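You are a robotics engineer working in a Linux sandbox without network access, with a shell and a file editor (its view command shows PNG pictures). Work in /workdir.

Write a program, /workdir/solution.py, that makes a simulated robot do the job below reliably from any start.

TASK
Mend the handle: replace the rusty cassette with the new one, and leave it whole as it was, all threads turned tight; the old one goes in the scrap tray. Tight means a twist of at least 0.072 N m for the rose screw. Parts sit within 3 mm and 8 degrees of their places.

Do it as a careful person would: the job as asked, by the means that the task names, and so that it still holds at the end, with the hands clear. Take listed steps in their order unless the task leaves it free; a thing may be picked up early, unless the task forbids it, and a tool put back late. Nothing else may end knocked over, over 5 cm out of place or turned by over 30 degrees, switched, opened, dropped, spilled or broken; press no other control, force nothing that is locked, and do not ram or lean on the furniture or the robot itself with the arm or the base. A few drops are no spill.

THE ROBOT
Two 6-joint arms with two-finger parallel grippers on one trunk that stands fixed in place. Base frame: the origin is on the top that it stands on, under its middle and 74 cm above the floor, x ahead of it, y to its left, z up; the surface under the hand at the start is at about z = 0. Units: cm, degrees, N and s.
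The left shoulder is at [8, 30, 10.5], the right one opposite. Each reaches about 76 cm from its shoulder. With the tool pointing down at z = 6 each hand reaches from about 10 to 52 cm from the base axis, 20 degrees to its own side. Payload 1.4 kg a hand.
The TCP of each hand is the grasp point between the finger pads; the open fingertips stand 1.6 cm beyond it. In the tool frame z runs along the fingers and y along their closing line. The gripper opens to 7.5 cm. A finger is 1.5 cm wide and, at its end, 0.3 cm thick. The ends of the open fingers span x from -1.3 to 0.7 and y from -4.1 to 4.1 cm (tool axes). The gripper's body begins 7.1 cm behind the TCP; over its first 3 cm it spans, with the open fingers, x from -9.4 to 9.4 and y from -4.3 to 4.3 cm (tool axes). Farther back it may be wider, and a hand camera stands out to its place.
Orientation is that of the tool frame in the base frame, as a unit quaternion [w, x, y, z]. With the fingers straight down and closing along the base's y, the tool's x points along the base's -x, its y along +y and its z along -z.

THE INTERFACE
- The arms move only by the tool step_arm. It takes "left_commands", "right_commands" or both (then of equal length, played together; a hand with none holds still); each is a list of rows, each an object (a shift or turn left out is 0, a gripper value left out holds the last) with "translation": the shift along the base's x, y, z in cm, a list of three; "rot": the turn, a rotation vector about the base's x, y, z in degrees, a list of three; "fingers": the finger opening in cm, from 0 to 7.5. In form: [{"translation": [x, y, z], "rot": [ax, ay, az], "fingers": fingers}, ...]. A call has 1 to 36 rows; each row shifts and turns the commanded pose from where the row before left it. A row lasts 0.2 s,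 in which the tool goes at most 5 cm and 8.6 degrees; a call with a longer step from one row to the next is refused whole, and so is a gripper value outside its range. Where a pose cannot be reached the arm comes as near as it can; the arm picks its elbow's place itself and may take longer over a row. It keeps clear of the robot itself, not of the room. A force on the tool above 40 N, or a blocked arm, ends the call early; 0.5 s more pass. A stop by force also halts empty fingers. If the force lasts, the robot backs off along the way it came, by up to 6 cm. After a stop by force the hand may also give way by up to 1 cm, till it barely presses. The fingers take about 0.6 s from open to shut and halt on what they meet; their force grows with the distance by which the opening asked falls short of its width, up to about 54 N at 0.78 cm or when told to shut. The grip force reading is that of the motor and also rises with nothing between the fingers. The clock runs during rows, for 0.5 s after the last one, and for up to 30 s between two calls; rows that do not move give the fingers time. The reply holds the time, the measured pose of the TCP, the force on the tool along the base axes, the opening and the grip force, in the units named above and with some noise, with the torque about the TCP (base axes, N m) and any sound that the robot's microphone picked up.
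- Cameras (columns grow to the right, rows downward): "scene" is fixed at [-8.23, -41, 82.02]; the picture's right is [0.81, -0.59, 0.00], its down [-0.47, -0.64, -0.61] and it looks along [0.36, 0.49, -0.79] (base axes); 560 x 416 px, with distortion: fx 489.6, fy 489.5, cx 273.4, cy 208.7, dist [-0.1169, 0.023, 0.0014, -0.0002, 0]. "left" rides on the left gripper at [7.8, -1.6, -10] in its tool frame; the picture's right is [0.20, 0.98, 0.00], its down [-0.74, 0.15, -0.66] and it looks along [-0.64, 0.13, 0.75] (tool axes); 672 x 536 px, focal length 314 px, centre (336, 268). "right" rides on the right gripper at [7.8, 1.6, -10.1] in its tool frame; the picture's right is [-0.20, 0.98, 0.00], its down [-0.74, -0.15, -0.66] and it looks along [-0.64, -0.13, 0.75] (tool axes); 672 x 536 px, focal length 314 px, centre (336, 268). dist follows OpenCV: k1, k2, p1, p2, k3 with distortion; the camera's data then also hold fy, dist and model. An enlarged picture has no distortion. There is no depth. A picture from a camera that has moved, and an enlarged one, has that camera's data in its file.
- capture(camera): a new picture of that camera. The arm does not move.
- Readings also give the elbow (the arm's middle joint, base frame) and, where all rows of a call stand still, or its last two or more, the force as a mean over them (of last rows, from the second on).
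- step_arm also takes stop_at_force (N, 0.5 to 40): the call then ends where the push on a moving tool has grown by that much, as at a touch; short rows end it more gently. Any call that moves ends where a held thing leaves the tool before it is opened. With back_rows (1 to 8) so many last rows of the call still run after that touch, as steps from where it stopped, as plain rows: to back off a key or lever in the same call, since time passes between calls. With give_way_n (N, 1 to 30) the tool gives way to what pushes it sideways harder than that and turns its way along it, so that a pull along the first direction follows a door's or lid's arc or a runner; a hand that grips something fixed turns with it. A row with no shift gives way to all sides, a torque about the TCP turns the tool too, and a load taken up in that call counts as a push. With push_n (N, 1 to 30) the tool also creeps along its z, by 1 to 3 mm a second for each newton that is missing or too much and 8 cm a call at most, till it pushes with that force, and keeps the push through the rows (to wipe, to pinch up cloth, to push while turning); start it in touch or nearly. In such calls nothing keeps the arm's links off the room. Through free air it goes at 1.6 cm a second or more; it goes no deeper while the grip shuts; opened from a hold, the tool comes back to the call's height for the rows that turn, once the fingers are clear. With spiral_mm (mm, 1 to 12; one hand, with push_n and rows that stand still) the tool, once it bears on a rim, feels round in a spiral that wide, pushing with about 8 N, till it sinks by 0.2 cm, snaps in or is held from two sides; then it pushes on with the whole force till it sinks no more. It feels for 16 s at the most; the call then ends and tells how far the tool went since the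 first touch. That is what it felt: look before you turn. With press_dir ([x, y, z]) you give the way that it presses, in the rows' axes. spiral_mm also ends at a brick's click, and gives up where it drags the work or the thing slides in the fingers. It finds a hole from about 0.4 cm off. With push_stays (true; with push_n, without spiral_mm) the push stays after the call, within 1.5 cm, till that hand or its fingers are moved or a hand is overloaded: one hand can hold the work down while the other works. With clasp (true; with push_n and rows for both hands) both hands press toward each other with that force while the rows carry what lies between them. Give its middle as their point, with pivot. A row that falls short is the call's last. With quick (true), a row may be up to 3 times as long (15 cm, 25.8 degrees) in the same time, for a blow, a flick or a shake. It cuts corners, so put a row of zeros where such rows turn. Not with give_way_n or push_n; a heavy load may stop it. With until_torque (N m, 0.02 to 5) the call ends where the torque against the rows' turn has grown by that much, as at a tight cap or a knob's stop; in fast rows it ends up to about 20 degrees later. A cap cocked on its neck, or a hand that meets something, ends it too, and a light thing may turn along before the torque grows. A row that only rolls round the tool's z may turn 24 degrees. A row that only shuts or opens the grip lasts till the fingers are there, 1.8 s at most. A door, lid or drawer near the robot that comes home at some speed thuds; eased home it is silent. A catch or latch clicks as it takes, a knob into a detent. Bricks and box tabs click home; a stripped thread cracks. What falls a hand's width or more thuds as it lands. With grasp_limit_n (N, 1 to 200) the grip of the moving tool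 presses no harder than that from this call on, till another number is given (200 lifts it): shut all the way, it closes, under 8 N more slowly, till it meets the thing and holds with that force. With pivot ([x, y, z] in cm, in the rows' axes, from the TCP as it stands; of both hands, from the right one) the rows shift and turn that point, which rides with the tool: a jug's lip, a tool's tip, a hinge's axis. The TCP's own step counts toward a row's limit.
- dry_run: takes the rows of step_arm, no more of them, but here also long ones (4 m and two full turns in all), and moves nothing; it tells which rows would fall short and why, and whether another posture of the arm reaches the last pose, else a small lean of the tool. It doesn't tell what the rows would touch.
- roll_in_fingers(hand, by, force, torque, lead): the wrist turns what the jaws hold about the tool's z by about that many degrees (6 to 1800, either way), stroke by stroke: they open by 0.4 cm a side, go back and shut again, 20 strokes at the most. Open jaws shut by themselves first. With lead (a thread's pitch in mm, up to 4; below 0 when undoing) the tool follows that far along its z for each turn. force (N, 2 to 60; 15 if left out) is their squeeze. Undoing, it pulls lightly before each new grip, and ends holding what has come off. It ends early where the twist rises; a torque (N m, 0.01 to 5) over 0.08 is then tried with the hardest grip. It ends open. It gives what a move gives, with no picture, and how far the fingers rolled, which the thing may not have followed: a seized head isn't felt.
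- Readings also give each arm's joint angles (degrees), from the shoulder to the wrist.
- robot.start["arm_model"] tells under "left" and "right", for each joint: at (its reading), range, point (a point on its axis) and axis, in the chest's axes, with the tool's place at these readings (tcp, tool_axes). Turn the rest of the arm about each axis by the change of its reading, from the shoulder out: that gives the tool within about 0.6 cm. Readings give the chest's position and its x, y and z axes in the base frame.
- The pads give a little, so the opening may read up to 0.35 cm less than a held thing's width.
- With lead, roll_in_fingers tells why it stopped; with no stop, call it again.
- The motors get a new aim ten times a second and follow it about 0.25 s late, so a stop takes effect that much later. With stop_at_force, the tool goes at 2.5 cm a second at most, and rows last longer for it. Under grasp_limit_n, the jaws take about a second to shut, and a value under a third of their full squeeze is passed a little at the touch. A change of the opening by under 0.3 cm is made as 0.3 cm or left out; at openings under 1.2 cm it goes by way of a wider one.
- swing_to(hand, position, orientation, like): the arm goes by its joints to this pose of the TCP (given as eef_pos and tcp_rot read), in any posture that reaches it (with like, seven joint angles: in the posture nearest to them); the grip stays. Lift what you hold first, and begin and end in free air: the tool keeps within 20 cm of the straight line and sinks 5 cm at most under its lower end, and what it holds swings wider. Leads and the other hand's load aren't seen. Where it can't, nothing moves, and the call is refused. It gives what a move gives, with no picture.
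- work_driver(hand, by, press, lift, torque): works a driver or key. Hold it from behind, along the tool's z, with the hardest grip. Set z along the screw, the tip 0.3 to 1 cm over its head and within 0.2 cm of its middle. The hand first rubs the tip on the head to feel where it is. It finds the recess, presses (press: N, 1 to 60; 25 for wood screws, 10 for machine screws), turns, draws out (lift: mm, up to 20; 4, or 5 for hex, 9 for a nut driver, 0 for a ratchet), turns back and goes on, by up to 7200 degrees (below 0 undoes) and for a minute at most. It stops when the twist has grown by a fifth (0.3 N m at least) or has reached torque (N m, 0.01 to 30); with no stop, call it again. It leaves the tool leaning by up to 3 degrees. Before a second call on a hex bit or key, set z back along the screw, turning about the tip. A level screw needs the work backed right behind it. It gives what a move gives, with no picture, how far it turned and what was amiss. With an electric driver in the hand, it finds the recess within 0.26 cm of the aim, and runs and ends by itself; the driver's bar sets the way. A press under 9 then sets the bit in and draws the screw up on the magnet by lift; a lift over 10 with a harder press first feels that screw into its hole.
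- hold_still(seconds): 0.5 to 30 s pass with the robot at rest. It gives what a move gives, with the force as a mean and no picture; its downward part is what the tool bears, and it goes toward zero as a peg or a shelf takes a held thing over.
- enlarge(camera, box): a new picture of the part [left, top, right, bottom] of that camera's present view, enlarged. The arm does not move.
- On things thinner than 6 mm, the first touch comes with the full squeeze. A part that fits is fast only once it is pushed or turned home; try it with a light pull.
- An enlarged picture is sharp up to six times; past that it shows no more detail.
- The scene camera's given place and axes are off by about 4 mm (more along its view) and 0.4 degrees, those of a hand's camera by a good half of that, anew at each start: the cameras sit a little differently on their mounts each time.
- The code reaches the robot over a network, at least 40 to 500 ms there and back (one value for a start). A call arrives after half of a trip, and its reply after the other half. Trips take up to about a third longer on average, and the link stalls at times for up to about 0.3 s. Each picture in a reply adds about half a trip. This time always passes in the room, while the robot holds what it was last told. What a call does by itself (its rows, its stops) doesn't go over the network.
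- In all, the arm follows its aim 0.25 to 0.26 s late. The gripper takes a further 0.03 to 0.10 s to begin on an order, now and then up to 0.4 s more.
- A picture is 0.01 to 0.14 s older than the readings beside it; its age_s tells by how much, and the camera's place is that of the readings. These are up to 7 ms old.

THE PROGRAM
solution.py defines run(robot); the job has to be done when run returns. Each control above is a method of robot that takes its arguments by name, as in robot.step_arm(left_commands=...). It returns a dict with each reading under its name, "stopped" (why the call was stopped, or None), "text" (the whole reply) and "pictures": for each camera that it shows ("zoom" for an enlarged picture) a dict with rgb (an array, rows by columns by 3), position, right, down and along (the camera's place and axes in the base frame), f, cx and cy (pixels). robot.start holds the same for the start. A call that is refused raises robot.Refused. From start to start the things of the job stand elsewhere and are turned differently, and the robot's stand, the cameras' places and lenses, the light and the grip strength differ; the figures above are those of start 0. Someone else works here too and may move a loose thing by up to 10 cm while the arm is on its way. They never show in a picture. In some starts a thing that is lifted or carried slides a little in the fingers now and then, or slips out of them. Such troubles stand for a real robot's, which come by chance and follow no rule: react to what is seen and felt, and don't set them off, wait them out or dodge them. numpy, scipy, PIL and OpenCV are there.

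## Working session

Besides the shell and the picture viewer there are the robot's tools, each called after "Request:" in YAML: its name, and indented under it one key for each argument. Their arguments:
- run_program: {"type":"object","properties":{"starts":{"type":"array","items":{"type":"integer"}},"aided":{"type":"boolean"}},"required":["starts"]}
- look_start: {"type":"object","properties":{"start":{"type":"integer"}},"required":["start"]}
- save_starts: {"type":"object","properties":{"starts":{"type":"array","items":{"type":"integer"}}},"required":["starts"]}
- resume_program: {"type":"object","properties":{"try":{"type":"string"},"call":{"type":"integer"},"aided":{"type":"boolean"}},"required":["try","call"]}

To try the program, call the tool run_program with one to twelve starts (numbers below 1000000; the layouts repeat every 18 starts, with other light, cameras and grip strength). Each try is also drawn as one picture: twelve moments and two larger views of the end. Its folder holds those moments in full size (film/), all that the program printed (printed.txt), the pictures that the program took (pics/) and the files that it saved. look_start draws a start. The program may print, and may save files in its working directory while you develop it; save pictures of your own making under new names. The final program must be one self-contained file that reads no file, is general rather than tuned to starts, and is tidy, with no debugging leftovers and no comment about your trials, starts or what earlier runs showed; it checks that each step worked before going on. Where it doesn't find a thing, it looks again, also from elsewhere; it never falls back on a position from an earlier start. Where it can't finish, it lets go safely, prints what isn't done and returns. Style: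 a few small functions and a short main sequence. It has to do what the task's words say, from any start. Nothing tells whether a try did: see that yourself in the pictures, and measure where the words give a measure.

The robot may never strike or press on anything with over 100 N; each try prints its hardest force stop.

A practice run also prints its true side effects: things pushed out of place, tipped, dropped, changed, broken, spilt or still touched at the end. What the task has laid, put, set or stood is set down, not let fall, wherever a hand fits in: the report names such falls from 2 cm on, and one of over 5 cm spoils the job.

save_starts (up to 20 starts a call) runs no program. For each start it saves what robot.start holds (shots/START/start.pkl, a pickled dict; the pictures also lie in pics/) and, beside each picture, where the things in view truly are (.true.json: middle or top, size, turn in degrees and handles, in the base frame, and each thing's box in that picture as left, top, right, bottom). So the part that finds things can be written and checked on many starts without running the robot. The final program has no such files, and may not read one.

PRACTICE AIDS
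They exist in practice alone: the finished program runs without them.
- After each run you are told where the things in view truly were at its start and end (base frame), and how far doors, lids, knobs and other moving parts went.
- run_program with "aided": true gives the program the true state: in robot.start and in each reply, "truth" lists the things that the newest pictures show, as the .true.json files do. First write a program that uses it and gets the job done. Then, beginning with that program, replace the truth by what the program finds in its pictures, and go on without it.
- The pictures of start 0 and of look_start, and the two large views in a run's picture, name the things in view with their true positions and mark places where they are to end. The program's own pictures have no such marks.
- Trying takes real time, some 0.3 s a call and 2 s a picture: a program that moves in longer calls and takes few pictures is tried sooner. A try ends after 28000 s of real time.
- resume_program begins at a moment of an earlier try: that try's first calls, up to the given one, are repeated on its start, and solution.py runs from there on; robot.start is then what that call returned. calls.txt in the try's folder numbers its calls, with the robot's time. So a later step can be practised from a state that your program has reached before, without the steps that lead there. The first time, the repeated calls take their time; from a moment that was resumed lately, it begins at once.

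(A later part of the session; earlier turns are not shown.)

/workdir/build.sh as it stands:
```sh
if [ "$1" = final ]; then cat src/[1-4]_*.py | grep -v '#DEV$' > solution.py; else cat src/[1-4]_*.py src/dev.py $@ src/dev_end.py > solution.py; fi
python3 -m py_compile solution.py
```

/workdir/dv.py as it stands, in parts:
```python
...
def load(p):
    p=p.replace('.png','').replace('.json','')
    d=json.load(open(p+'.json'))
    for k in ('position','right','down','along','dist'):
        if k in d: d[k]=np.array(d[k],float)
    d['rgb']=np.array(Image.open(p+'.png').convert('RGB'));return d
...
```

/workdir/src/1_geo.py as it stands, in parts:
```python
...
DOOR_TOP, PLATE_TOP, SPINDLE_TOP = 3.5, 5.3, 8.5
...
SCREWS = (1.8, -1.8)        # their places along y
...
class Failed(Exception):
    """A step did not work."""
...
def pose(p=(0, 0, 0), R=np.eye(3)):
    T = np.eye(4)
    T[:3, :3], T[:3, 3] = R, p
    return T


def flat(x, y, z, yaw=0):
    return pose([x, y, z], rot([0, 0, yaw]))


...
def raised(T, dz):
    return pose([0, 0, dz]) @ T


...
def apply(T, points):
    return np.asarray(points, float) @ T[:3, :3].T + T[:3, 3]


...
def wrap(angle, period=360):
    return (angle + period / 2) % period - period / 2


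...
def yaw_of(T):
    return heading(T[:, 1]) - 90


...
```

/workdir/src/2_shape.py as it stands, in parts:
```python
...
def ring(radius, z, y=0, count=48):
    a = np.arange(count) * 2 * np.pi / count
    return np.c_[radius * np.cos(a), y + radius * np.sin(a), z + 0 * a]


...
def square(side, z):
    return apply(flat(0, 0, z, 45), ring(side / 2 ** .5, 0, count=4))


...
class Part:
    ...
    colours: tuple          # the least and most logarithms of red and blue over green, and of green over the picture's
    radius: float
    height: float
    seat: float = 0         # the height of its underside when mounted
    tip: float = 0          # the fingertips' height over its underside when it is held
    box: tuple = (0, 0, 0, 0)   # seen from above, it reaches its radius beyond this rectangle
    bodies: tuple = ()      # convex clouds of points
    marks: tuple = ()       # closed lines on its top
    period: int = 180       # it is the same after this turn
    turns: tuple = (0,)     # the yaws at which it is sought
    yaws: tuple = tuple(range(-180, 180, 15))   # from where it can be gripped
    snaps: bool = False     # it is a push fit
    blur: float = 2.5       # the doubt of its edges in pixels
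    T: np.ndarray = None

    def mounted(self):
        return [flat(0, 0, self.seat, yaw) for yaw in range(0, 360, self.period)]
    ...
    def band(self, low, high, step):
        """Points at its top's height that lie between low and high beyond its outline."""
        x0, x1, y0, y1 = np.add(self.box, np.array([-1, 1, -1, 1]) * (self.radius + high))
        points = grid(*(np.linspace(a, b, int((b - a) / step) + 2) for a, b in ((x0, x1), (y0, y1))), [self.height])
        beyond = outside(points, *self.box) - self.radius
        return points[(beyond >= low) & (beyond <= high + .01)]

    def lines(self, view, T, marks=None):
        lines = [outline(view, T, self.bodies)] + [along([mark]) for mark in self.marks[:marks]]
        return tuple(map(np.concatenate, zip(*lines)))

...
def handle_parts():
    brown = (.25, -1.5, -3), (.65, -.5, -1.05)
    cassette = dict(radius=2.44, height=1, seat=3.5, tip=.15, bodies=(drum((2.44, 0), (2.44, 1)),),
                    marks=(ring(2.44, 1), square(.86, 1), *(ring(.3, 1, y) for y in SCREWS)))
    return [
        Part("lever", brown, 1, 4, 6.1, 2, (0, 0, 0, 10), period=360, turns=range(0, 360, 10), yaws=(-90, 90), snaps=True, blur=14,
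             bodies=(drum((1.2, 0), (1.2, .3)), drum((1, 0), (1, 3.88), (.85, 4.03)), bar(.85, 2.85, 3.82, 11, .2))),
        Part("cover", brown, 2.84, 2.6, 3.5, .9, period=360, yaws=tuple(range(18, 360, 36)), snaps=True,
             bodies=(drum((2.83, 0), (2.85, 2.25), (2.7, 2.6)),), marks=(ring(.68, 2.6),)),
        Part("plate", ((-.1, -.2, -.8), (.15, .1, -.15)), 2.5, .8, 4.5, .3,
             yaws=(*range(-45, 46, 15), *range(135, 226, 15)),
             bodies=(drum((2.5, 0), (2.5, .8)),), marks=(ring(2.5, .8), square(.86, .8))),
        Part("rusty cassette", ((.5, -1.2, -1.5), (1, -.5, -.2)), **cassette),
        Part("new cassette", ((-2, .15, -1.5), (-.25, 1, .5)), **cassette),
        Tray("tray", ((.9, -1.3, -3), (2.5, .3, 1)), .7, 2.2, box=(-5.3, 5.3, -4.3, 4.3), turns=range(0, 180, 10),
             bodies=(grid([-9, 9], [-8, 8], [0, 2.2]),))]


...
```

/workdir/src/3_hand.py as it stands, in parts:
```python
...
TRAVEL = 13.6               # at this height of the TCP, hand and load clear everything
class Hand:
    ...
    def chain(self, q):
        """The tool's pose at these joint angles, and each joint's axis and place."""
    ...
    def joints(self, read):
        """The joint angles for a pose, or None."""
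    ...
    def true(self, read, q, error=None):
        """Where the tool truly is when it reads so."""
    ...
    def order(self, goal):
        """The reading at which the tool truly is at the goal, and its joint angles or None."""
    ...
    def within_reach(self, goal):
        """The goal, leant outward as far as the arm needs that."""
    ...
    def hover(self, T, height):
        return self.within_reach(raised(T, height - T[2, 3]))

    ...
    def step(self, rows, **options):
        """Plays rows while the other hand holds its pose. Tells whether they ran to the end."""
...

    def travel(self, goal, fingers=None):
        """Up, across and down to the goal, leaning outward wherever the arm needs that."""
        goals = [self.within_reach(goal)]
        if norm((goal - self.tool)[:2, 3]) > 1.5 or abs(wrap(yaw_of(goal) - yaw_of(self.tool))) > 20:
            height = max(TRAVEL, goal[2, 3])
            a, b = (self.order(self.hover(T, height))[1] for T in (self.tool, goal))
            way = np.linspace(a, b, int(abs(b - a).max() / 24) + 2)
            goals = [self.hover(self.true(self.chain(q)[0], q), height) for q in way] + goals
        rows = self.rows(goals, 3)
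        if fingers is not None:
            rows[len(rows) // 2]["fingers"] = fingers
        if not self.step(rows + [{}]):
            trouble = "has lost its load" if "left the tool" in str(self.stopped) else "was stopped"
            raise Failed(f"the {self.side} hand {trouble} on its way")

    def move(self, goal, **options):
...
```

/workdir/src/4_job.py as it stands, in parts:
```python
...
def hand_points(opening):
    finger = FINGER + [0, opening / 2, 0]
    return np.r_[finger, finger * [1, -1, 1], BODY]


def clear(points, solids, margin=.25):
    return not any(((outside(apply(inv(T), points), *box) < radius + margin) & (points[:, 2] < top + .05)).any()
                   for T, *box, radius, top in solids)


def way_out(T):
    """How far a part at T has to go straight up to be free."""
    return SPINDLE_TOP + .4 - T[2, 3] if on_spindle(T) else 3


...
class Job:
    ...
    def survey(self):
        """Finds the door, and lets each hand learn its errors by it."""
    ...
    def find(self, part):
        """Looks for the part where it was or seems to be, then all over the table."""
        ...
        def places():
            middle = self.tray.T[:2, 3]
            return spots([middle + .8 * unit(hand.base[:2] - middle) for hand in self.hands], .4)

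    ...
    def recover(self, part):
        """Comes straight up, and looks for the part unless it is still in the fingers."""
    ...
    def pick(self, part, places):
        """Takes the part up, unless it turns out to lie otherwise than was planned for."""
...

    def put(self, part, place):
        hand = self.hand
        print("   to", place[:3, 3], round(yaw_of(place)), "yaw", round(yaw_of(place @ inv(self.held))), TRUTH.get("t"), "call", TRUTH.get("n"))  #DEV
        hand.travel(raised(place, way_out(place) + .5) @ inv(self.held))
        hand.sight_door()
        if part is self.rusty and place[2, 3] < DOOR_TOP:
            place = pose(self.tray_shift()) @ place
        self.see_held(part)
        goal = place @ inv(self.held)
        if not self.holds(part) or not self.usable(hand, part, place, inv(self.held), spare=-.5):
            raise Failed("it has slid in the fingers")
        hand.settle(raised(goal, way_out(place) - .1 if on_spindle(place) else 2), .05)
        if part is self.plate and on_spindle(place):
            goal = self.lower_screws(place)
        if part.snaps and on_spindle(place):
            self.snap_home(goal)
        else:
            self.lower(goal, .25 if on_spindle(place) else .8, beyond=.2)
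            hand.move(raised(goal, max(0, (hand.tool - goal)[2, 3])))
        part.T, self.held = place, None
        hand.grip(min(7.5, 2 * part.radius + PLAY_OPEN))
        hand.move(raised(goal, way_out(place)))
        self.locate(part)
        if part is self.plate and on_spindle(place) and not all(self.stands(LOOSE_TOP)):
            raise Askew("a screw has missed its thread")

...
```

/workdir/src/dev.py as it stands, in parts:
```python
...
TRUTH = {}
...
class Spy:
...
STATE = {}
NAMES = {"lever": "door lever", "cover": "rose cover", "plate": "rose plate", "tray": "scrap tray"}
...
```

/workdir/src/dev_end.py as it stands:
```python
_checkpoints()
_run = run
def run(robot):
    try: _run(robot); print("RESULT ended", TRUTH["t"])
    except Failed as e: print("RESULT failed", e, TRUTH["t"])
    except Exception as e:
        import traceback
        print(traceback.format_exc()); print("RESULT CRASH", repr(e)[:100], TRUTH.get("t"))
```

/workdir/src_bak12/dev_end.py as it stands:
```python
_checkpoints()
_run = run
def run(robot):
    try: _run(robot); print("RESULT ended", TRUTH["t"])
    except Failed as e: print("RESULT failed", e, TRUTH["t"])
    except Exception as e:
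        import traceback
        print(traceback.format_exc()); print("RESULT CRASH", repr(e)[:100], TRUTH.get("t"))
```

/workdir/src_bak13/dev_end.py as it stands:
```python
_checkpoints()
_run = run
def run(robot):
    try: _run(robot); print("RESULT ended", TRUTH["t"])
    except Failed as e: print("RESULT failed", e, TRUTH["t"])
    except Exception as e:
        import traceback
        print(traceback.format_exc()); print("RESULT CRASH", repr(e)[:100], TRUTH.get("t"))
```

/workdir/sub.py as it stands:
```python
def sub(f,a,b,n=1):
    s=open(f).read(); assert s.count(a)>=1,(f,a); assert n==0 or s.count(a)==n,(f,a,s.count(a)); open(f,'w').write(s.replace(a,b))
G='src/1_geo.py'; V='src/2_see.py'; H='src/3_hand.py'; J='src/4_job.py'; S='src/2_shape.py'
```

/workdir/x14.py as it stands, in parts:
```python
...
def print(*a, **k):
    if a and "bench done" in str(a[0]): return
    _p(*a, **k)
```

```bash
cd /workdir && awk '/=== STEP 14/{f=1} f' runs/114_start322/log.txt | cut -c1-190 | head -60
```

```text
=== STEP 14 bring after call 577 t 1075.0
PLAN cover left yaw -48 lean 0 1075.0 call 577
   door left 4 of 4 1.0 [-0.06 -0.01  0.02] [-0.04  0.03 -0.07]
   see cover [-3.99  7.    3.46] -30 -> None 0.92 | err None []
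The cover: it is not where it was.
   door left 4 of 4 1.2 [-0.02 -0.02 -0.03] [ 0.06  0.09 -0.13]
   see cover [-3.99  7.    3.46] -30 -> None 0.92 | err None []
   see cover [0.  0.  3.5] 0 -> None 0.92 | err None []
   see cover [0.55 8.3  3.5 ] -30 -> [ 0.62 -0.33 -0.12] [ 0.   0.4 -0. ] 0.95 | err None 
PLAN cover left yaw -12 lean 0 1085.0 call 590
   door left 3 of 3 0.8 [-0.01  0.04  0.05] [-0.05 -0.02 -0.02]
   see cover [1.17 7.97 3.38] -30 -> [-0.04  0.02  0.07] [-0.   0.1  0. ] 0.94 | err None 
   lowered [ 0.  -0.1  0.8] [-0.04 -0.04  0.14] [-0.03 -0.39  0.18]
   gripped 5.34 [-0.72  0.74  0.74] [ 0.06 -0.05  0.03]
   lifted 5.34 [ 0.4 -0.2 -0.5] [-0.08 -0.03  0.18]
   to [0.  0.  3.5] 0 yaw 18 1099.4 call 600
   stop: stopped in row 5 (left hand): the held thing left the tool; the commanded pose i [ 0.26  2.56 13.51]
The cover: the left hand has lost its load on its way.
   door left 4 of 4 0.6 [-0.02  0.01  0.03] [-0.03  0.01 -0.08]
   see cover [1.13 8.   3.45] -30 -> None 0.94 | err None []
   see cover [0.  0.  3.5] 0 -> None 0.94 | err None []
   see cover [13.5 19.5  0. ] -30 -> None 0.94 | err None []
   see cover [25.75  6.55  0.  ] -30 -> None 0.94 | err None []
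   see cover [15.6 20.2  0. ] -30 -> None 0.94 | err None []
   door left 2 of 2 2.3 [-0.23 -0.02 -0.03] [ 0.11  0.19 -0.12]
   see cover [-6.8   3.05  3.5 ] -30 -> None 0.94 | err None []
   see cover [-20.45 -10.95   0.  ] -30 -> None 0.94 | err None []
   see cover [-20.45  -8.85   0.  ] -30 -> None 0.94 | err None []
   door left 4 of 4 0.6 [-0.    0.03  0.01] [-0.06 -0.    0.01]
   see cover [1.13 8.   3.45] -30 -> None 0.94 | err None []
   see cover [0.  0.  3.5] 0 -> None 0.94 | err None []
   see cover [-5.05 -9.2   0.  ] -30 -> None 0.94 | err None []
   see cover [23.3 16.   0. ] -30 -> None 0.94 | err None []
   see cover [12.45 19.15  0.  ] -30 -> None 0.94 | err None []
   door left 4 of 4 1.6 [-0.05 -0.02  0.01] [ 0.04  0.09 -0.12]
   see cover [1.13 8.   3.45] -30 -> None 0.94 | err None []
   see cover [0.  0.  3.5] 0 -> None 0.94 | err None []
   see cover [13.85 18.45  0.  ] -30 -> None 0.94 | err None []
   see cover [20.5  -6.05  0.  ] -30 -> None 0.94 | err None []
   see cover [  0.2  -18.65   0.  ] -30 -> None 0.94 | err None []
   door left 3 of 3 3.3 [0.05 0.11 0.07] [-0.21 -0.02  0.02]
   see cover [1.13 8.   3.45] -30 -> None 0.94 | err None []
   see cover [0.  0.  3.5] 0 -> None 0.94 | err None []
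   see cover [14.9 20.2  0. ] -30 -> None 0.94 | err None []
   see cover [27.5  11.45  0.  ] -30 -> None 0.94 | err None []
   see cover [12.8 20.2  0. ] -30 -> None 0.94 | err None []
   door left 2 of 2 1.8 [-0.03 -0.07  0.03] [-0.09  0.1  -0.18]
   see cover [14.55 18.45  0.  ] -30 -> None 0.94 | err None []
   see cover [ 27.15 -12.     0.  ] -30 -> None 0.94 | err None []
   see cover [27.5 13.2  0. ] -30 -> None 0.94 | err None []
   door left 4 of 4 1.9 [ 0.04 -0.01 -0.02] [0.18 0.04 0.09]
   see cover [1.13 8.   3.45] -30 -> None 0.94 | err None []
   see cover [0.  0.  3.5] 0 -> None 0.94 | err None []
   see cover [12.1  20.55  0.  ] -30 -> None 0.94 | err None []
   see cover [8.25 7.25 0.  ] -30 -> None 0.94 | err None []
   see cover [5.45 8.65 3.5 ] -30 -> None 0.94 | err None []
   door left 3 of 3 1.9 [-0.05 -0.03 -0.03] [ 0.06  0.18 -0.08]
   see cover [1.13 8.   3.45] -30 -> None 0.94 | err None []
   see cover [0.  0.  3.5] 0 -> None 0.94 | err None []
   see cover [-5.75 -4.3   3.5 ] -30 -> None 0.94 | err None []
```

```bash
cd /workdir && awk '/=== STEP 14/{f=1} f' runs/114_start330/log.txt | grep -v "door " | cut -c1-170 | head -70
```

```text
=== STEP 14 bring after call 505 t 1012.5
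PLAN cover right yaw 54 lean 0 1012.5 call 505
   see cover [-4.01  6.98  3.55] 0 -> [ 0.05 -0.02 -0.04] [ 0.  0. -0.] 0.89 | err None 
   lowered [-0.1  1.2  0.6] [ 0.03 -0.04  0.07] [-0.14  0.15  0.18]
   gripped 5.35 [-0.61 -0.34  0.21] [-0.1   0.05 -0.04]
   lifted 5.35 [-0.6 -1.4 -1.3] [-0.18 -0.05  0.07]
   to [0.  0.  3.5] 0 yaw 54 1028.1 call 516
   stop: stopped in row 5 (right hand): the held thing left the tool; the commanded pose  [-0.1   0.4  13.55]
The cover: the right hand has lost its load on its way.
   see cover [-3.96  6.96  3.5 ] 0 -> None 0.89 | err None []
   see cover [0.  0.  3.5] 0 -> None 0.89 | err None []
   see cover [ 2.65 11.45  3.5 ] 0 -> None 0.89 | err None []
   see cover [1.25 9.7  3.5 ] 0 -> None 0.89 | err None []
   see cover [-2.6 25.1  0. ] 0 -> None 0.89 | err None []
   see cover [ 2.65 11.45  3.5 ] 0 -> [ 0.37  0.32 -0.24] [-0.7  2.   0. ] 0.6 | err None 
PLAN cover right yaw 54 lean 14 1040.8 call 533
   see cover [ 3.02 11.77  3.26] 0 -> None 0.6 | err None []
The cover: it is not where it was.
   see cover [ 3.02 11.77  3.26] 0 -> [-0.06  0.03  0.  ] [ 0.5 -0.8 -0. ] 0.56 | err None 
PLAN cover right yaw 54 lean 14 1050.9 call 544
   see cover [ 2.96 11.8   3.26] -0 -> None 0.56 | err None []
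The cover: it is not where it was.
   see cover [ 2.96 11.8   3.26] -0 -> [-0.29 -0.1   0.06] [ 0.8  1.7 -0. ] 0.56 | err None 
PLAN cover right yaw 54 lean 14 1060.6 call 555
   see cover [ 2.66 11.7   3.32] -0 -> [ 0.12 -0.04  0.03] [-0.8 -0.7  0. ] 0.61 | err None 
   lowered [ 1.8  2.1 -0.6] [-0.02 -0.03  0.03] [-0.08 -0.11 -0.11]
   gripped 5.61 [-0.09  0.06 -0.11] [-0.02 -0.03 -0.05]
   lifted 5.61 [-1.7 -1.  -0.5] [-0.05 -0.08 -0.01]
   to [0.  0.  3.5] 0 yaw 54 1070.9 call 562
   see cover [-0.01 -0.13  9.5 ] -0 -> None 0.61 | err None []
   stop: stopped in row 11 (right hand): the force on the tool changed by as much as was  [-0.22 -0.24  8.09]
   lowered [-0.4 -1.2 -0.5] [0.01 0.07 2.01] [0.22 0.02 0.16]
   stop: stopped in row 2 (right hand): the force on the tool changed by as much as was a [-0.23 -0.32  8.05]
   lowered [-0.3  0.  -0.9] [-0.01 -0.01  1.97] [0.07 0.07 0.15]
   stop: stopped in row 3 (right hand): the force on the tool changed by as much as was a [-0.3  -0.23  8.02]
   lowered [-1.9 -1.8  0.3] [-0.07  0.08  1.94] [0.17 0.11 0.27]
The cover: something is in the way down.
   to [0.  0.  3.5] 0 yaw 54 1088.2 call 573
   see cover [0.05 0.05 9.25] 0 -> None 0.61 | err None []
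   stop: stopped in row 11 (right hand): the force on the tool changed by as much as was  [-0.22 -0.31  8.06]
   lowered [-0.3 -0.9  0.6] [ 0.01 -0.    1.97] [-0.18 -0.17 -0.02]
   stop: stopped in row 3 (right hand): the force on the tool changed by as much as was a [-0.23 -0.32  8.05]
   lowered [-0.9 -0.8 -0.8] [-0.01 -0.    1.97] [ 0.03 -0.32 -0.02]
   stop: stopped in row 3 (right hand): the force on the tool changed by as much as was a [-0.21 -0.36  8.07]
   lowered [-1.1  0.5 -0.1] [ 0.02 -0.04  1.99] [ 0.05 -0.32  0.04]
The cover: something is in the way down.
   to [-4.   7.   3.5] 0 yaw 54 1103.6 call 584
   see cover [-4.04  6.96  6.83] 0 -> None 0.61 | err None []
   lowered [-1.2 -0.5  3.4] [ 0.05 -0.06 -0.14] [-0.05 -0.13  0.18]
   see cover [-4.   7.   3.5] 0 -> [0.12 0.06 0.  ] [1.9 0.2 0. ] 0.5 | err None 
PLAN cover right yaw 54 lean 0 1118.8 call 596
   see cover [-3.88  7.06  3.5 ] -0 -> [ 0.    0.26 -0.15] [-1.2  0.6  0. ] 0.49 | err None 
   lowered [-0.6 -0.4  0.3] [0.05 0.02 0.08] [-0.02 -0.22  0.21]
   gripped 5.58 [ 0.17  0.23 -0.13] [ 0.   -0.06  0.07]
   lifted 5.58 [-1.  -1.2 -0.5] [-0.04 -0.09  0.16]
   to [0.  0.  3.5] 0 yaw 54 1130.3 call 605
   see cover [-0.   -0.05  9.19] -1 -> None 0.49 | err None []
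   stop: stopped in row 4 (right hand): the force on the tool changed by as much as was a [-0.03 -0.02 10.79]
   lowered [ 0.1 -0.6 -1.6] [-0.03 -0.02  4.79] [-0.09  0.19  0.14]
   stop: stopped in row 3 (right hand): the force on the tool changed by as much as was a [-0.03 -0.04 10.79]
   lowered [-0.1 -1.5 -0.8] [-0.03 -0.04  4.79] [ 0.01 -0.01  0.14]
   stop: stopped in row 3 (right hand): the force on the tool changed by as much as was a [-0.08 -0.07 10.72]
   lowered [-1.  -0.8 -1.4] [-0.08 -0.07  4.72] [ 0.02 -0.02  0.14]
The cover: something is in the way down.
   to [0.  0.  3.5] 0 yaw 54 1145.8 call 617
   see cover [0.1  0.08 9.34] 0 -> None 0.49 | err None []
   stop: stopped in row 4 (right hand): the force on the tool changed by as much as was a [-0.06 -0.06 10.78]
   lowered [-1.3 -0.6  0. ] [-0.06 -0.06  4.78] [ 0.05 -0.08 -0.27]
   stop: stopped in row 3 (right hand): the force on the tool changed by as much as was a [-0.11 -0.05 10.77]
   lowered [-0.5 -0.3  0.3] [-0.11 -0.05  4.77] [-0.1  -0.02 -0.17]
```

View /workdir/runs/114_start322/film.png

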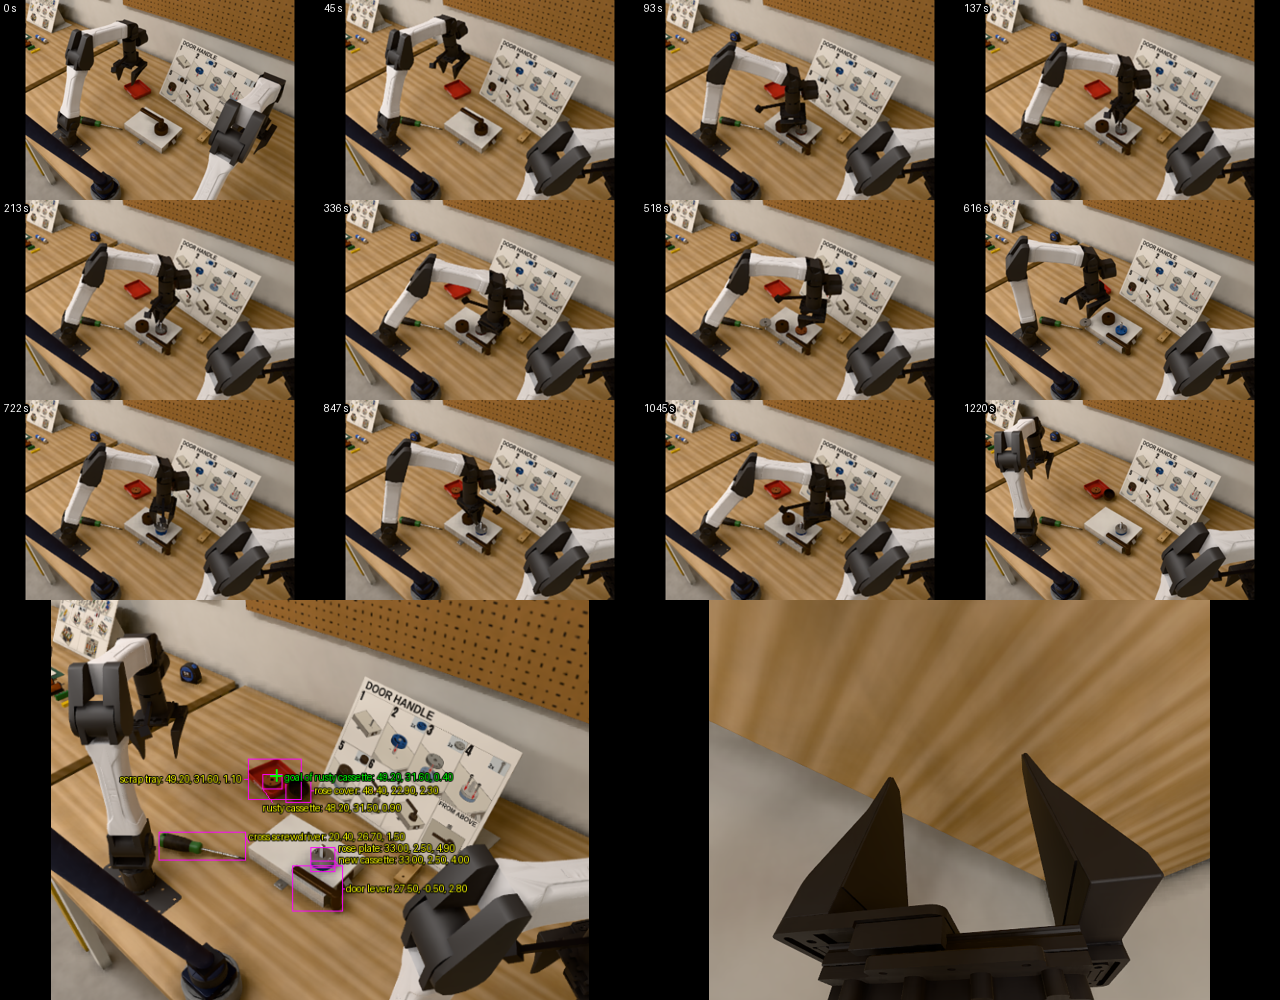

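```bash
cd /workdir && cat mont.py | head -20; ls runs/114_start330/pics | tail -70 | tr '\n' ' '; echo; ls runs/114_start330/film | tr '\n' ' '; python3 - <<'E'
import pickle
s=pickle.load(open('runs/114_start330/start.pkl','rb'))
m=s['arm_model']['right']
for k in m: print(k,m[k])
E
sed -n 60,110p src/1_geo.py
```

```text
import sys
from PIL import Image, ImageDraw
# usage: mont.py out cols scale files...
out,cols,sc=sys.argv[1],int(sys.argv[2]),float(sys.argv[3])
fs=sys.argv[4:]
ims=[Image.open(f).convert('RGB') for f in fs]
ims=[i.resize((int(i.width*sc),int(i.height*sc)),Image.LANCZOS) for i in ims]
w=max(i.width for i in ims);h=max(i.height for i in ims)
M=Image.new('RGB',(w*cols,h*((len(ims)+cols-1)//cols)))
for k,i in enumerate(ims):
    ImageDraw.Draw(i).text((3,3),'/'.join(fs[k].split('/')[-3::2]),fill=(255,0,255))
    M.paste(i,(w*(k%cols),h*(k//cols)))
M.save(out)
595_scene.json 595_scene.png 597_right.json 597_right.png 598_right.json 598_right.png 599_zoom.json 599_zoom.png 601_right.json 601_right.png 602_zoom.json 602_zoom.png 606_scene.json 606_scene.png 608_right.json 608_right.png 609_right.json 609_right.png 610_zoom.json 610_zoom.png 612_right.json 612_right.png 613_zoom.json 613_zoom.png 619_right.json 619_right.png 620_zoom.json 620_zoom.png 630_right.json 630_right.png 631_zoom.json 631_zoom.png 641_right.json 641_right.png 642_zoom.json 642_zoom.png 652_zoom.json 652_zoom.png 654_right.json 654_right.png 655_zoom.json 655_zoom.png 663_right.json 663_right.png 664_zoom.json 664_zoom.png 675_right.json 675_right.png 676_zoom.json 676_zoom.png 687_right.json 687_right.png 688_zoom.json 688_zoom.png 697_zoom.json 697_zoom.png 699_right.json 699_right.png 700_zoom.json 700_zoom.png 708_right.json 708_right.png 709_zoom.json 709_zoom.png 719_right.json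 719_right.png 720_zoom.json 720_zoom.png 729_zoom.json 729_zoom.png 
00_0s.png 01_48s.png 02_81s.png 03_136s.png 04_224s.png 05_353s.png 06_488s.png 07_617s.png 08_766s.png 09_946s.png 10_1049s.png 11_1226s.png at [0.19, 24.9, 0.0, 72.79, 82.13, 89.76, -0.27]
range [[-148.0, 173.0], [-88.0, 118.0], [0.0, 0.0], [2.0, 175.0], [-88.0, 88.0], [2.0, 178.0], [-118.0, 118.0]]
point [[6.0, -30.0, -4.09], [8.0, -29.99, 0.0], [8.0, -29.99, 0.0], [19.11, -29.95, 23.95], [44.2, -29.87, 26.62], [48.17, -29.86, 19.23], [44.23, -29.86, 15.69]]
axis [[0.0, 0.0, 1.0], [-0.0033, 1.0, 0.0], [0.0, 0.0, 0.0], [-0.0033, 1.0, 0.0], [-0.0033, 1.0, 0.0], [-1.0, -0.0033, -0.0031], [0.0031, 0.0042, -1.0]]
slides [False, False, False, False, False, False, False]
tcp [39.87, -29.84, 2.57]
tool_axes [[-1.0, -0.008, -0.0031], [-0.008, 1.0, 0.0042], [0.0031, 0.0042, -1.0]]
    return pose(x[:3], rot(x[3:6]))


def about(point, vector):
    R = rot(vector)
    return pose(point - R @ point, R)


def raised(T, dz):
    return pose([0, 0, dz]) @ T


def down(yaw, lean=0):
    """Fingers down, the camera looking toward yaw, and the fingers leaning that way."""
    return rot([0, 0, yaw]) @ rot([0, -lean, 0]) @ np.diag([-1.0, 1, -1])


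def apply(T, points):
    return np.asarray(points, float) @ T[:3, :3].T + T[:3, 3]


def unit(v):
    return v / np.maximum(norm(v, axis=-1, keepdims=True), 1e-9)


def wrap(angle, period=360):
    return (angle + period / 2) % period - period / 2


def heading(v):
    return np.degrees(np.arctan2(v[1], v[0]))


def yaw_of(T):
    return heading(T[:, 1]) - 90


def tilt_of(T):
    return np.degrees(np.arccos(np.clip(T[2, 2], -1, 1)))


def grid(*axes):
    return np.stack(np.meshgrid(*axes, indexing="ij"), -1).reshape(-1, len(axes))


def outside(points, x0, x1, y0, y1):
    """How far the points lie outside a rectangle, seen from above."""
    x, y = points[..., 0], points[..., 1]
    return np.hypot(x - np.clip(x, x0, x1), y - np.clip(y, y0, y1))
```

```bash
cd /workdir && mkdir -p tmp && python3 mont.py tmp/m.png 3 .6 runs/114_start330/pics/601_right.png runs/114_start330/pics/602_zoom.png runs/114_start330/pics/613_zoom.png $(ls runs/114_start322/pics/*_left.png | tail -17 | head -1) $(ls runs/114_start322/pics/*_zoom.png | tail -52 | head -2)
```

```text
(no output)
```

View /workdir/tmp/m.png

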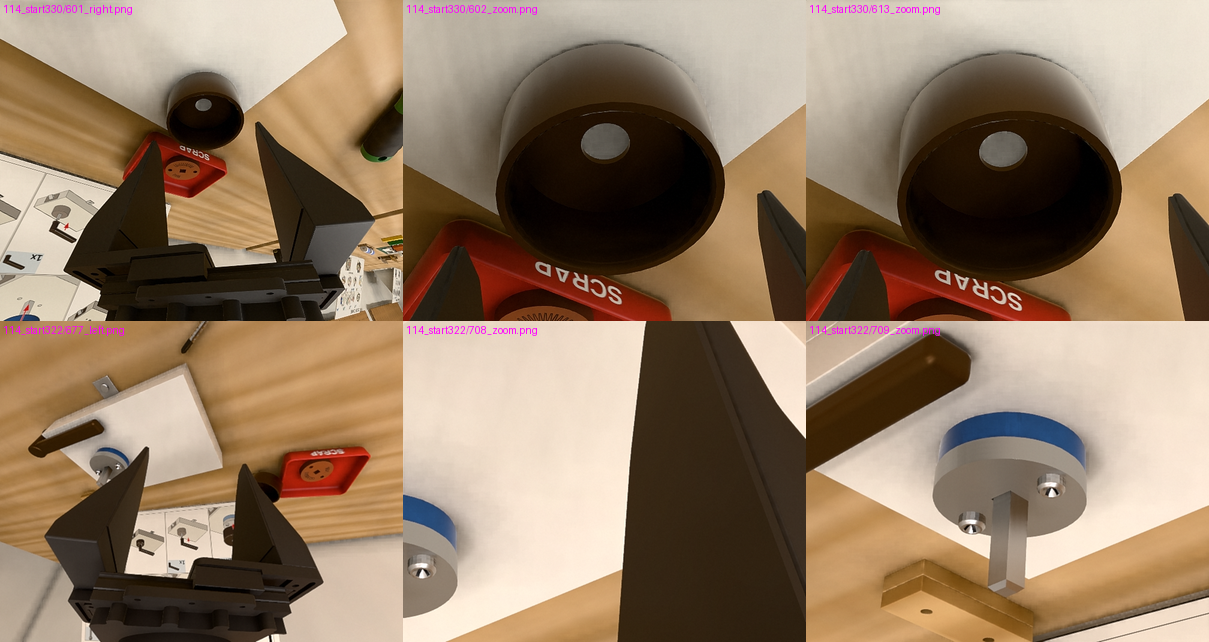

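```bash
cd /workdir && python3 - <<'E'
import glob,re,os,collections
rows=collections.defaultdict(list); n=0
seen=set()
for d in sorted(glob.glob('runs/*_start*')):
    f=d+'/log.txt'
    if not os.path.exists(f): continue
    L=open(f).read().split('\n')
    if not any(l.startswith('=== STEP 1 ') for l in L) or not any(l.startswith('=== STEP 14') or l.startswith('Not done') for l in L): continue
    n+=1; step=0; part=None
    for i,l in enumerate(L):
        m=re.match(r'=== STEP (\d+)',l)
        if m: step=int(m.group(1))
        m=re.match(r'PLAN (\w+)',l)
        if m: part=m.group(1)
        if 'left the tool' in l or ('slipped out' in l and not any('left the tool' in x for x in L[i-3:i])):
            nxt=[x for x in L[i:i+4] if x.startswith('The ')]
            p=re.findall(r'\[([^\]]*)\]',l)
            rows[part].append((d[5:],step,p[-1] if p else '',nxt[0].split(': ')[1][:22] if nxt else '', 'FAIL' if any(x.startswith('Not done') for x in L) else ''))
print(n)
for p,r in rows.items():
    print(p,len(r))
    for x in r: print('   ',*x)
E
```

```text
160
plate 34
    028_start2 19  0.06 -0.03 10.12  
    028_start6 17 2.78 0.21 6.37  
    035_start118 12 -0.24  2.01  7.4   FAIL
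    054_start205 11  it has slipped out of  FAIL
    054_start205 11  0.09 -0.03 10.74  FAIL
    054_start205 11 0.01 0.05 7.36 it has slipped out of  FAIL
    054_start205 11 -0.87 -1.38  8.    FAIL
    054_start207 6 -0.31  0.21 10.99 it has slipped out of  
    054_start207 14 -0.    0.06 10.77 it has slipped out of  
    054_start207 15  it has slipped out of  
    054_start207 15  it has slipped out of  
    054_start209 16 -0.02  1.74  7.44  
    060_start227 18 0.   1.59 7.38  
    060_start230 16 -2.66 -2.03 13.52 the right hand was sto FAIL
    060_start231 19  0.04 -1.84  7.56  
    085_start236 6 -2.8   6.9  13.57 the right hand was sto FAIL
    091_start242 6 0.49 0.22 8.   it has slipped out of  FAIL
    091_start245 16 -0.16  1.61  7.32  
    091_start249 11 -0.    0.04 11.4  the left hand was stop FAIL
    093_start252 12 0.02 1.52 7.55  
    093_start256 11 -6.33 -5.39  7.52 it has slipped out of  
    093_start258 11  4.43 -3.47 13.44 the right hand was sto FAIL
    094_start266 6 -0.21 -0.33 10.77 it has slipped out of  
    094_start270 6 0.19 0.05 9.84 it has slipped out of  
    094_start271 6 -1.79  9.26 13.51 the left hand was stop FAIL
    098_start278 6  0.    0.02 10.84 it has slipped out of  FAIL
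    098_start281 13 -0.02 -1.69  7.59  
    110_start297 9 -0.12  0.    9.84  FAIL
    112_start310 11 -6.32 14.76  8.34 it has slipped out of  
    114_start322 11 -6.46 14.43  8.22 it has slipped out of  FAIL
    114_start328 6 -0.36  0.08 10.77 it has slipped out of  
    114_start332 13  0.06 -1.7   7.58  
    114_start333 12 -0.4   1.38  7.64  
    114_start333 12 -0.02  1.43  7.58  
lever 2
    035_start123 4 -5.71 -7.8   8.03 the right hand was sto FAIL
    098_start280 15 -4.07 -5.97 13.55 the right hand was sto 
rusty 6
    054_start200 9 16.7  25.53 12.02 the left hand was stop 
    054_start200 9 15.55 24.25  4.85 it has slipped out of  
    054_start209 9 -0.08 -0.03  9.49 it has slipped out of  
    091_start242 9  3.76 15.82 13.5  the left hand was stop FAIL
    098_start280 9  3.92  6.74 13.49 the left hand was stop 
    114_start322 9 -0.05  0.05  8.02 it has slipped out of  FAIL
new 9
    054_start202 10 -13.63  -4.02  13.48 the right hand was sto FAIL
    054_start202 10 -12.04  -2.7   13.5  the right hand was sto FAIL
    060_start225 10 -2.01 -9.34 13.34 the right hand was sto FAIL
    099_start294 10  12.02 -20.84  13.43 the right hand was sto FAIL
    099_start294 10  11.16 -18.08  13.4  the right hand was sto FAIL
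    112_start317 10 -5.79 -7.75 13.52 the right hand was sto 
    112_start320 10 -2.44 -8.45 13.67 the right hand was sto 
    112_start321 10   5.98 -22.01   3.97 it has slipped out of  
    114_start330 10  12.55 -22.61   4.65 it has slipped out of  FAIL
cover 11
    055_start202 18 -3.86  7.    8.87 it has slipped out of  
    058_start213 5 -0.02 -0.06  9.87 it has slipped out of  FAIL
    060_start226 6 -0.06  2.01  7.48  FAIL
    060_start233 20 -2.21  4.34 13.44 the right hand was sto 
    060_start235 6 -0.09  1.53  7.67  
    099_start289 6 0.07 1.72 7.61  FAIL
    112_start314 6 -0.21  1.7   7.59  
    112_start317 6 -0.11 -1.42  7.57  
    112_start321 6 -0.24  1.76  7.56  
    114_start322 14  0.26  2.56 13.51 the left hand has lost FAIL
    114_start330 14 -0.1   0.4  13.55 the right hand has los FAIL
```

```bash
cd /workdir
python3 - <<'E'
from sub import *
sub(H,'''    def travel(self, goal, fingers=None):
        """Up, across and down to the goal, leaning outward wherever the arm needs that."""
        goals = [self.within_reach(goal)]
        if norm((goal - self.tool)[:2, 3]) > 1.5 or abs(wrap(yaw_of(goal) - yaw_of(self.tool))) > 20:
            height = max(TRAVEL, goal[2, 3])
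            a, b = (self.order(self.hover(T, height))[1] for T in (self.tool, goal))
            way = np.linspace(a, b, int(abs(b - a).max() / 24) + 2)
            goals = [self.hover(self.true(self.chain(q)[0], q), height) for q in way] + goals
        rows = self.rows(goals, 3)
        if fingers is not None:
            rows[len(rows) // 2]["fingers"] = fingers
        if not self.step(rows + [{}]):
            trouble = "has lost its load" if "left the tool" in str(self.stopped) else "was stopped"
            raise Failed(f"the {self.side} hand {trouble} on its way")
''','''    def way(self, start, end, step):
        """The poses between two, so far apart at most in the angles of the first joints."""
        a, b = (self.order(self.within_reach(T))[1] for T in (start, end))
        count = int(max(abs(b - a) / [step, step, step, 24, 24, 4 * step])) + 2
        return [self.true(self.chain(q)[0], q) for q in np.linspace(a, b, count)]

    def go(self, rows):
        if not self.step(rows + [{}]):
            trouble = "has lost its load" if "left the tool" in str(self.stopped) else "was stopped"
            raise Failed(f"the {self.side} hand {trouble} on its way")

    def travel(self, goal, fingers=None):
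        """Up, across and down to the goal, leaning outward wherever the arm needs that."""
        goals = [self.within_reach(goal)]
        if norm((goal - self.tool)[:2, 3]) > 1.5 or abs(wrap(yaw_of(goal) - yaw_of(self.tool))) > 20:
            height = max(TRAVEL, goal[2, 3])
            way = self.way(at_height(self.tool, height), at_height(goal, height), 24)
            goals = [self.hover(T, height) for T in way] + goals
        rows = self.rows(goals, 3)
        if fingers is not None:
            rows[len(rows) // 2]["fingers"] = fingers
        self.go(rows)
''')
sub(H,'[step, step, step, 24, 24, 4 * step]','np.minimum(step * np.array([1, 1, 1, 2, 2, 3]), 24)')
sub(H,'''        return self.within_reach(raised(T, height - T[2, 3]))''','''        return self.within_reach(at_height(T, height))''')
sub(G,'''def down(yaw, lean=0):''','''def at_height(T, z):
    return raised(T, z - T[2, 3])


def down(yaw, lean=0):''')
sub(J,'''    def put(self, part, place):''','''    def carry(self, part, goal):
        """Takes the held part to the tool's goal slowly and low, so that it cannot fall far."""
        hand, solids = self.hand, self.solids(part) + [(np.eye(4), 0, 0, 0, 0, 200, DOOR_TOP)]
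        points = np.r_[hand_points(hand.width), apply(self.held, part.underside())]
        way = hand.way(hand.tool, goal, 2)
        heights = [next((z for z in np.arange(5, TRAVEL, .3) if clear(apply(at_height(T, z - .7), points), solids, .6)), TRAVEL)
                   for T in way]
        print("   carry", np.array(heights))  #DEV
        goals = [hand.hover(T, z) for T, z in zip(way, ndimage.maximum_filter1d(heights, 3))]
        hand.go(hand.rows(goals + [hand.within_reach(goal)], 1.5))

    def put(self, part, place):''')
sub(J,'hand.travel(raised(place, way_out(place) + .5) @ inv(self.held))','self.carry(part, raised(place, way_out(place) + .5) @ inv(self.held))')
sub(S,'''    def lines(self, view, T, marks=None):''','''    def underside(self):
        """Points under all of it, and under what hangs from it."""
        points = self.band(-9, 0, .5) * [1, 1, 0]
        points[points[:, 1] > 2 * self.radius, 2] = 2.8     # a bar
        return np.concatenate([points, *self.hanging])

    def lines(self, view, T, marks=None):''')
sub(S,'''    period: int = 180  ''','''    hanging: tuple = ()     # the lower ends of what it takes along
    period: int = 180  ''')
sub(S,'''marks=(ring(2.5, .8), square(.86, .8))),''','''marks=(ring(2.5, .8), square(.86, .8)),
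             hanging=[ring(.25, -1.7, y, 6) for y in SCREWS]),''')
E
grep -h "=== STEP" runs/114_start324/log.txt; cat fl.sh; cat x13.py | head -30
```

```text
=== STEP 1 survey after call None t None
=== STEP 2 find after call 23 t 36.7
=== STEP 3 find after call 28 t 39.9
=== STEP 4 bring after call 34 t 48.6
=== STEP 5 bring after call 54 t 81.8
=== STEP 6 tries after call 75 t 109.4
  | back [ 0.08 -0.08 -0.  ] [0.2 0.5 0.1]=== STEP 7 tries after call 137 t 274.2
  | back [-0.    0.03  0.05] [ 0.8 -0.7  0.6]=== STEP 8 bring after call 237 t 526.3
=== STEP 9 bring after call 272 t 569.7
=== STEP 10 bring after call 296 t 612.3
=== STEP 11 mount_plate after call 317 t 647.1
=== STEP 12 tries after call 365 t 707.5
=== STEP 13 tries after call 422 t 850.5
=== STEP 14 bring after call 538 t 1099.8
=== STEP 15 bring after call 559 t 1130.3
# usage: sh fl.sh 'body'
cat > solution.py <<EOF2
import numpy as np
SIDE = "${2:-left}"
def run(robot):
    def see(note):
        r = robot.enlarge(camera=SIDE, box=[220, 170, 470, 370])
        print(note, [(t["centre"], t["tilt"], t["foot_top_z"]) for t in r["truth"] if t["name"] in ("rose screw",)])
    def step(rows, **k):
        c = {s + "_commands": rows if s == SIDE else [{}] * len(rows) for s in ("left", "right")}
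        r = robot.step_arm(**c, **k); print("  ", r["time_s"], r[SIDE + "_eef_pos"], r[SIDE + "_grip_width"], r[SIDE + "_force"], r.get("heard"))
    $1
EOF2
def true_screw(hand, y):
    hand.zoom([0, y, 5.5], 3.5)
    S = spindle()
    for t in TRUTH["now"]:
        c = np.array(t["centre"]) - S if "centre" in t else None
        if t["name"] == "rose screw" and norm(c[:2] - [0, y]) < .9 and c[2] > 4:
            return t["tilt"], t["foot_top_z"][0], t["yaw"], c[:2].round(1).tolist()
VARIANTS = {"A": (0, 0, 999, 25), "B": (.25, 0, 999, 25), "C": (0, .72, 999, 25), "D": (.25, .72, 999, 25), "E": (.25, 0, 40, 25)}
def bench_stroke(job, y, yaws, z, name):
    hand = job.hand
    press, opening, half, pace = VARIANTS[name]
    if half < 99:
        mid = square_on(yaws, min(half, np.ptp(yaws) / 2))
        yaws = steps(max(mid - half, yaws[0]), min(mid + half, yaws[-1]))
    if job.sighted != yaws[0]:
        job.roll_back(y, yaws[0])
        hand.sight_door()
        hand.settle(at_screw(y, yaws[0], ABOVE_SCREW))
        job.sighted = yaws[0]
    rows = hand.rows([at_screw(y, yaws[0], z)], .8) + [{}, {"fingers": opening}]
    turn = [at_screw(y, yaw, z - press) for yaw in yaws[1:]]
    hand.step(rows + hand.rows(turn, turn=pace) + [{}], quick=True)
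    off, width = (hand.tool - at_screw(y, 0, z))[:3, 3], hand.width
    held = true_screw(hand, y)
    job.roll_back(y, yaws[0])
    free = true_screw(hand, y)
    print("\nBENCH", name, y, int(np.ptp(yaws)), off, width, "held", held, "free", free)
    return free
def EXPERIMENT(job, *a, **k):
    STATE["n"] = STATE.get("n", 0) + 1
```

```bash
cd /workdir && cat > x15.py <<'E'
RESUME = ("114_start324", 8, 8)
def raw(job, note):
    r = job.robot.capture(camera=job.hand.side)
    o = job.origin
    print("RESULT", note, [(t["name"][-5:], (np.array(t["centre"]) - o).round(1).tolist(), t["tilt"]) for t in r["truth"] if t["name"] in ("rose screw", "rose plate")])
def EXPERIMENT(job, part, places, *a):
    x = -2.5 * np.sign(job.cover.T[0, 3])
    for clearance, speed in [(.75, 1.5), (.75, 1.5), (.75, .01), (1.5, 1.5), (1.5, 1.5), (2.6, 1.5), (2.6, 1.5)]:
        job.load, job.tried = part, []
        while job.held is None:
            job.pick(part, places())
        hand = job.hand
        start = flat(x, 5.5, 5.2 + clearance, yaw_of(part.T)) @ inv(job.held)
        job.carry(part, start)
        raw(job, "held")
        rows = hand.rows([pose([0, 3.9 * speed, 0]) @ start], speed)
        rows[1]["fingers"] = 6.4
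        hand.step(rows + [{}] * 3)
        job.held = None
        raw(job, f"dropped {clearance} {speed}")
        job.recover(part)
E
sh build.sh x15.py
```

```text
(no output)
```

Request:
resume_program:
  try: "114_start324"
  call: 237
  aided: true

```text
start 324: the program ran to its end; ended at 663 s after 110 calls; force stops 0; side effects: none; picture: runs/115_start324/film.png
truly, at the start (base frame, cm): new cassette middle [25.3, -23.7, 0.5], turned 161.0 degrees; rose cover middle [23.0, -12.5, 4.8], turned -90.0 degrees; door lever middle [23.0, -7.6, 8.1], turned -90.0 degrees; handle scrap top [33.6, 15.8, 0.4], turned -76.0 degrees; scrap tray middle [33.6, 15.8, 1.1], turned -76.0 degrees; door handle leaflet middle [54.1, 4.1, 13.3], turned -96.0 degrees; cross screwdriver middle [12.7, 7.0, 1.5], turned -109.0 degrees
truly, at the end (base frame, cm): new cassette middle [25.3, -23.7, 0.5], turned 161.0 degrees; rose plate middle [25.5, -5.5, 3.9], turned -92.0 degrees; rose screw middle [23.9, -3.2, 4.4], turned 153.0 degrees; rose screw middle [25.4, -7.0, 4.9], turned -2.0 degrees; rose cover middle [19.1, -5.5, 4.8], turned -90.0 degrees; door lever middle [17.7, -15.6, 2.8], turned -91.0 degrees; rusty cassette middle [23.0, -12.5, 4.0], turned -90.0 degrees; handle scrap top [33.6, 15.8, 0.4], turned -76.0 degrees; scrap tray middle [33.6, 15.8, 1.1], turned -76.0 degrees; cross screwdriver middle [12.7, 7.0, 1.5], turned -109.0 degrees
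RESULT held [('plate', [1.6, 6.4, 6.3], 2), ('screw', [1.6, 8.2, 5.7], 2), ('screw', [1.5, 4.6, 5.6], 2)]
RESULT dropped 0.75 1.5 [('plate', [1.7, 7.9, 3.9], 0), ('screw', [1.8, 10.0, 4.9], 21), ('screw', [1.7, 6.4, 4.9], 21)]
RESULT held [('plate', [1.3, 6.4, 6.2], 0), ('screw', [1.5, 8.3, 5.5], 0), ('screw', [1.1, 4.7, 5.5], 0)]
RESULT dropped 0.75 1.5 [('plate', [1.4, 7.0, 3.9], 0), ('screw', [1.6, 8.5, 4.9], 20), ('screw', [1.3, 5.5, 4.9], 21)]
RESULT held [('plate', [1.2, 6.3, 6.3], 0), ('screw', [0.8, 7.9, 7.1], 40), ('screw', [1.0, 4.7, 5.6], 0)]
RESULT dropped 0.75 0.01 [('plate', [1.3, 6.4, 3.9], 0), ('screw', [0.8, 8.4, 4.7], 39), ('screw', [1.1, 4.7, 5.0], 2)]
RESULT held [('plate', [1.5, 6.4, 6.9], 0), ('screw', [1.0, 7.9, 7.8], 40), ('screw', [1.2, 4.6, 6.3], 0)]
RESULT dropped 1.5 1.5 [('plate', [1.4, 7.8, 3.9], 0), ('screw', [-0.2, 10.0, 4.4], 110), ('screw', [1.3, 6.3, 4.9], 21)]
Not done, as something is in the way down: lift off the plate, scrap the rusty cassette, fit the new cassette, fit the plate, tighten the first screw, tighten the second screw, press on the cover, press on the lever.
RESULT ended 663.0
```

```bash
cd /workdir && cat > drop.py <<'E'
import random
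DROP = {"armed": False}
_carry = Job.carry
def _dropping(job, part, goal):
    hand = job.hand
    if DROP["armed"]:
        DROP["armed"] = False
        def go(rows):
            del hand.go
            far = np.cumsum([norm(r["translation"]) + .3 for r in rows])
            k = int(np.searchsorted(far, DROP["rng"].uniform(0, far[-1])))
            rows = rows[:k + 3]
            rows[min(k, len(rows) - 1)]["fingers"] = min(7.5, hand.width + 1.5)
            hand.step(rows + [{}] * 2); hand.aim = hand.read
            at = (hand.tool @ job.held)[:3, 3]
            hand.step([{}] * 6)
            r = job.robot.capture(camera="scene")["truth"] + job.robot.capture(camera=hand.side)["truth"]
            seen = {(t["name"][-5:], tuple((np.array(t["centre"]) - job.origin).round(1).tolist()), t["tilt"]) for t in r if t["name"] == NAMES.get(part.name, part.name) or part is job.plate and t["name"] == "rose screw"}
            print("DROP", part.name, "at", at.round(1), "call", TRUTH["n"], sorted(seen))
            job.held = None
            raise Failed("dropped on purpose")
        hand.go = go
    _carry(job, part, goal)
Job.carry = _dropping
def arm(job):
    DROP.setdefault("rng", random.Random(int(job.origin.sum() * 1e4) + SEED)); DROP["armed"] = True
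SEED = 0
E
cat > x16.py <<'E'
def _run(robot):
    robot = Spy(robot); job = Job(robot); STATE["job"] = job
    job.survey(); job.find(job.new); job.find(job.tray)
    for step, part in [(job.park, job.lever), (job.park, job.cover), (job.mount, job.cover), (job.mount, job.lever)]:
        if part is job.cover or step == job.mount or job.origin[0] * 1000 % 2 < 1: arm(job)
        step(part); print("DONE", part.name)
E
sed -i 's/^_run = run$/_run = globals().get("_run", run)/' src/dev_end.py src/dev.py; cat src/dev_end.py; tail -3 src/dev.py
```

```text
_checkpoints()
_run = globals().get("_run", run)
def run(robot):
    try: _run(robot); print("RESULT ended", TRUTH["t"])
    except Failed as e: print("RESULT failed", e, TRUTH["t"])
    except Exception as e:
        import traceback
        print(traceback.format_exc()); print("RESULT CRASH", repr(e)[:100], TRUTH.get("t"))
    hand.zoom([0, 0, 5.5], 3.5)
    S = spindle()
    print(f"{note:14s}", [((np.array(t["centre"]) - S).round(2).tolist(), t["tilt"], t["foot_top_z"][0]) + ((t["yaw"],) if "screw" not in t["name"] or pic else ()) for t in TRUTH["now"] if t["name"] in ("rose screw", "rose plate", "new cassette")], hand.force)
```

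```bash
cd /workdir && cat > x16.py <<'E'
def _run(robot):
    robot = Spy(robot); job = Job(robot); STATE["job"] = job
    job.survey(); job.find(job.new); job.find(job.tray)
    for round in range(2):
        for step, part in [(job.park, job.lever), (job.park, job.cover), (job.mount, job.cover), (job.mount, job.lever)]:
            if part is job.cover or step == job.mount or round: arm(job)
            step(part); print("DONE", part.name)
_print = print
def print(*a, **k):
    if str(a[0]).startswith("The "): a = ("* " + a[0],)
    _print(*a, **k)
E
sh build.sh drop.py x16.py
```

```text
(no output)
```

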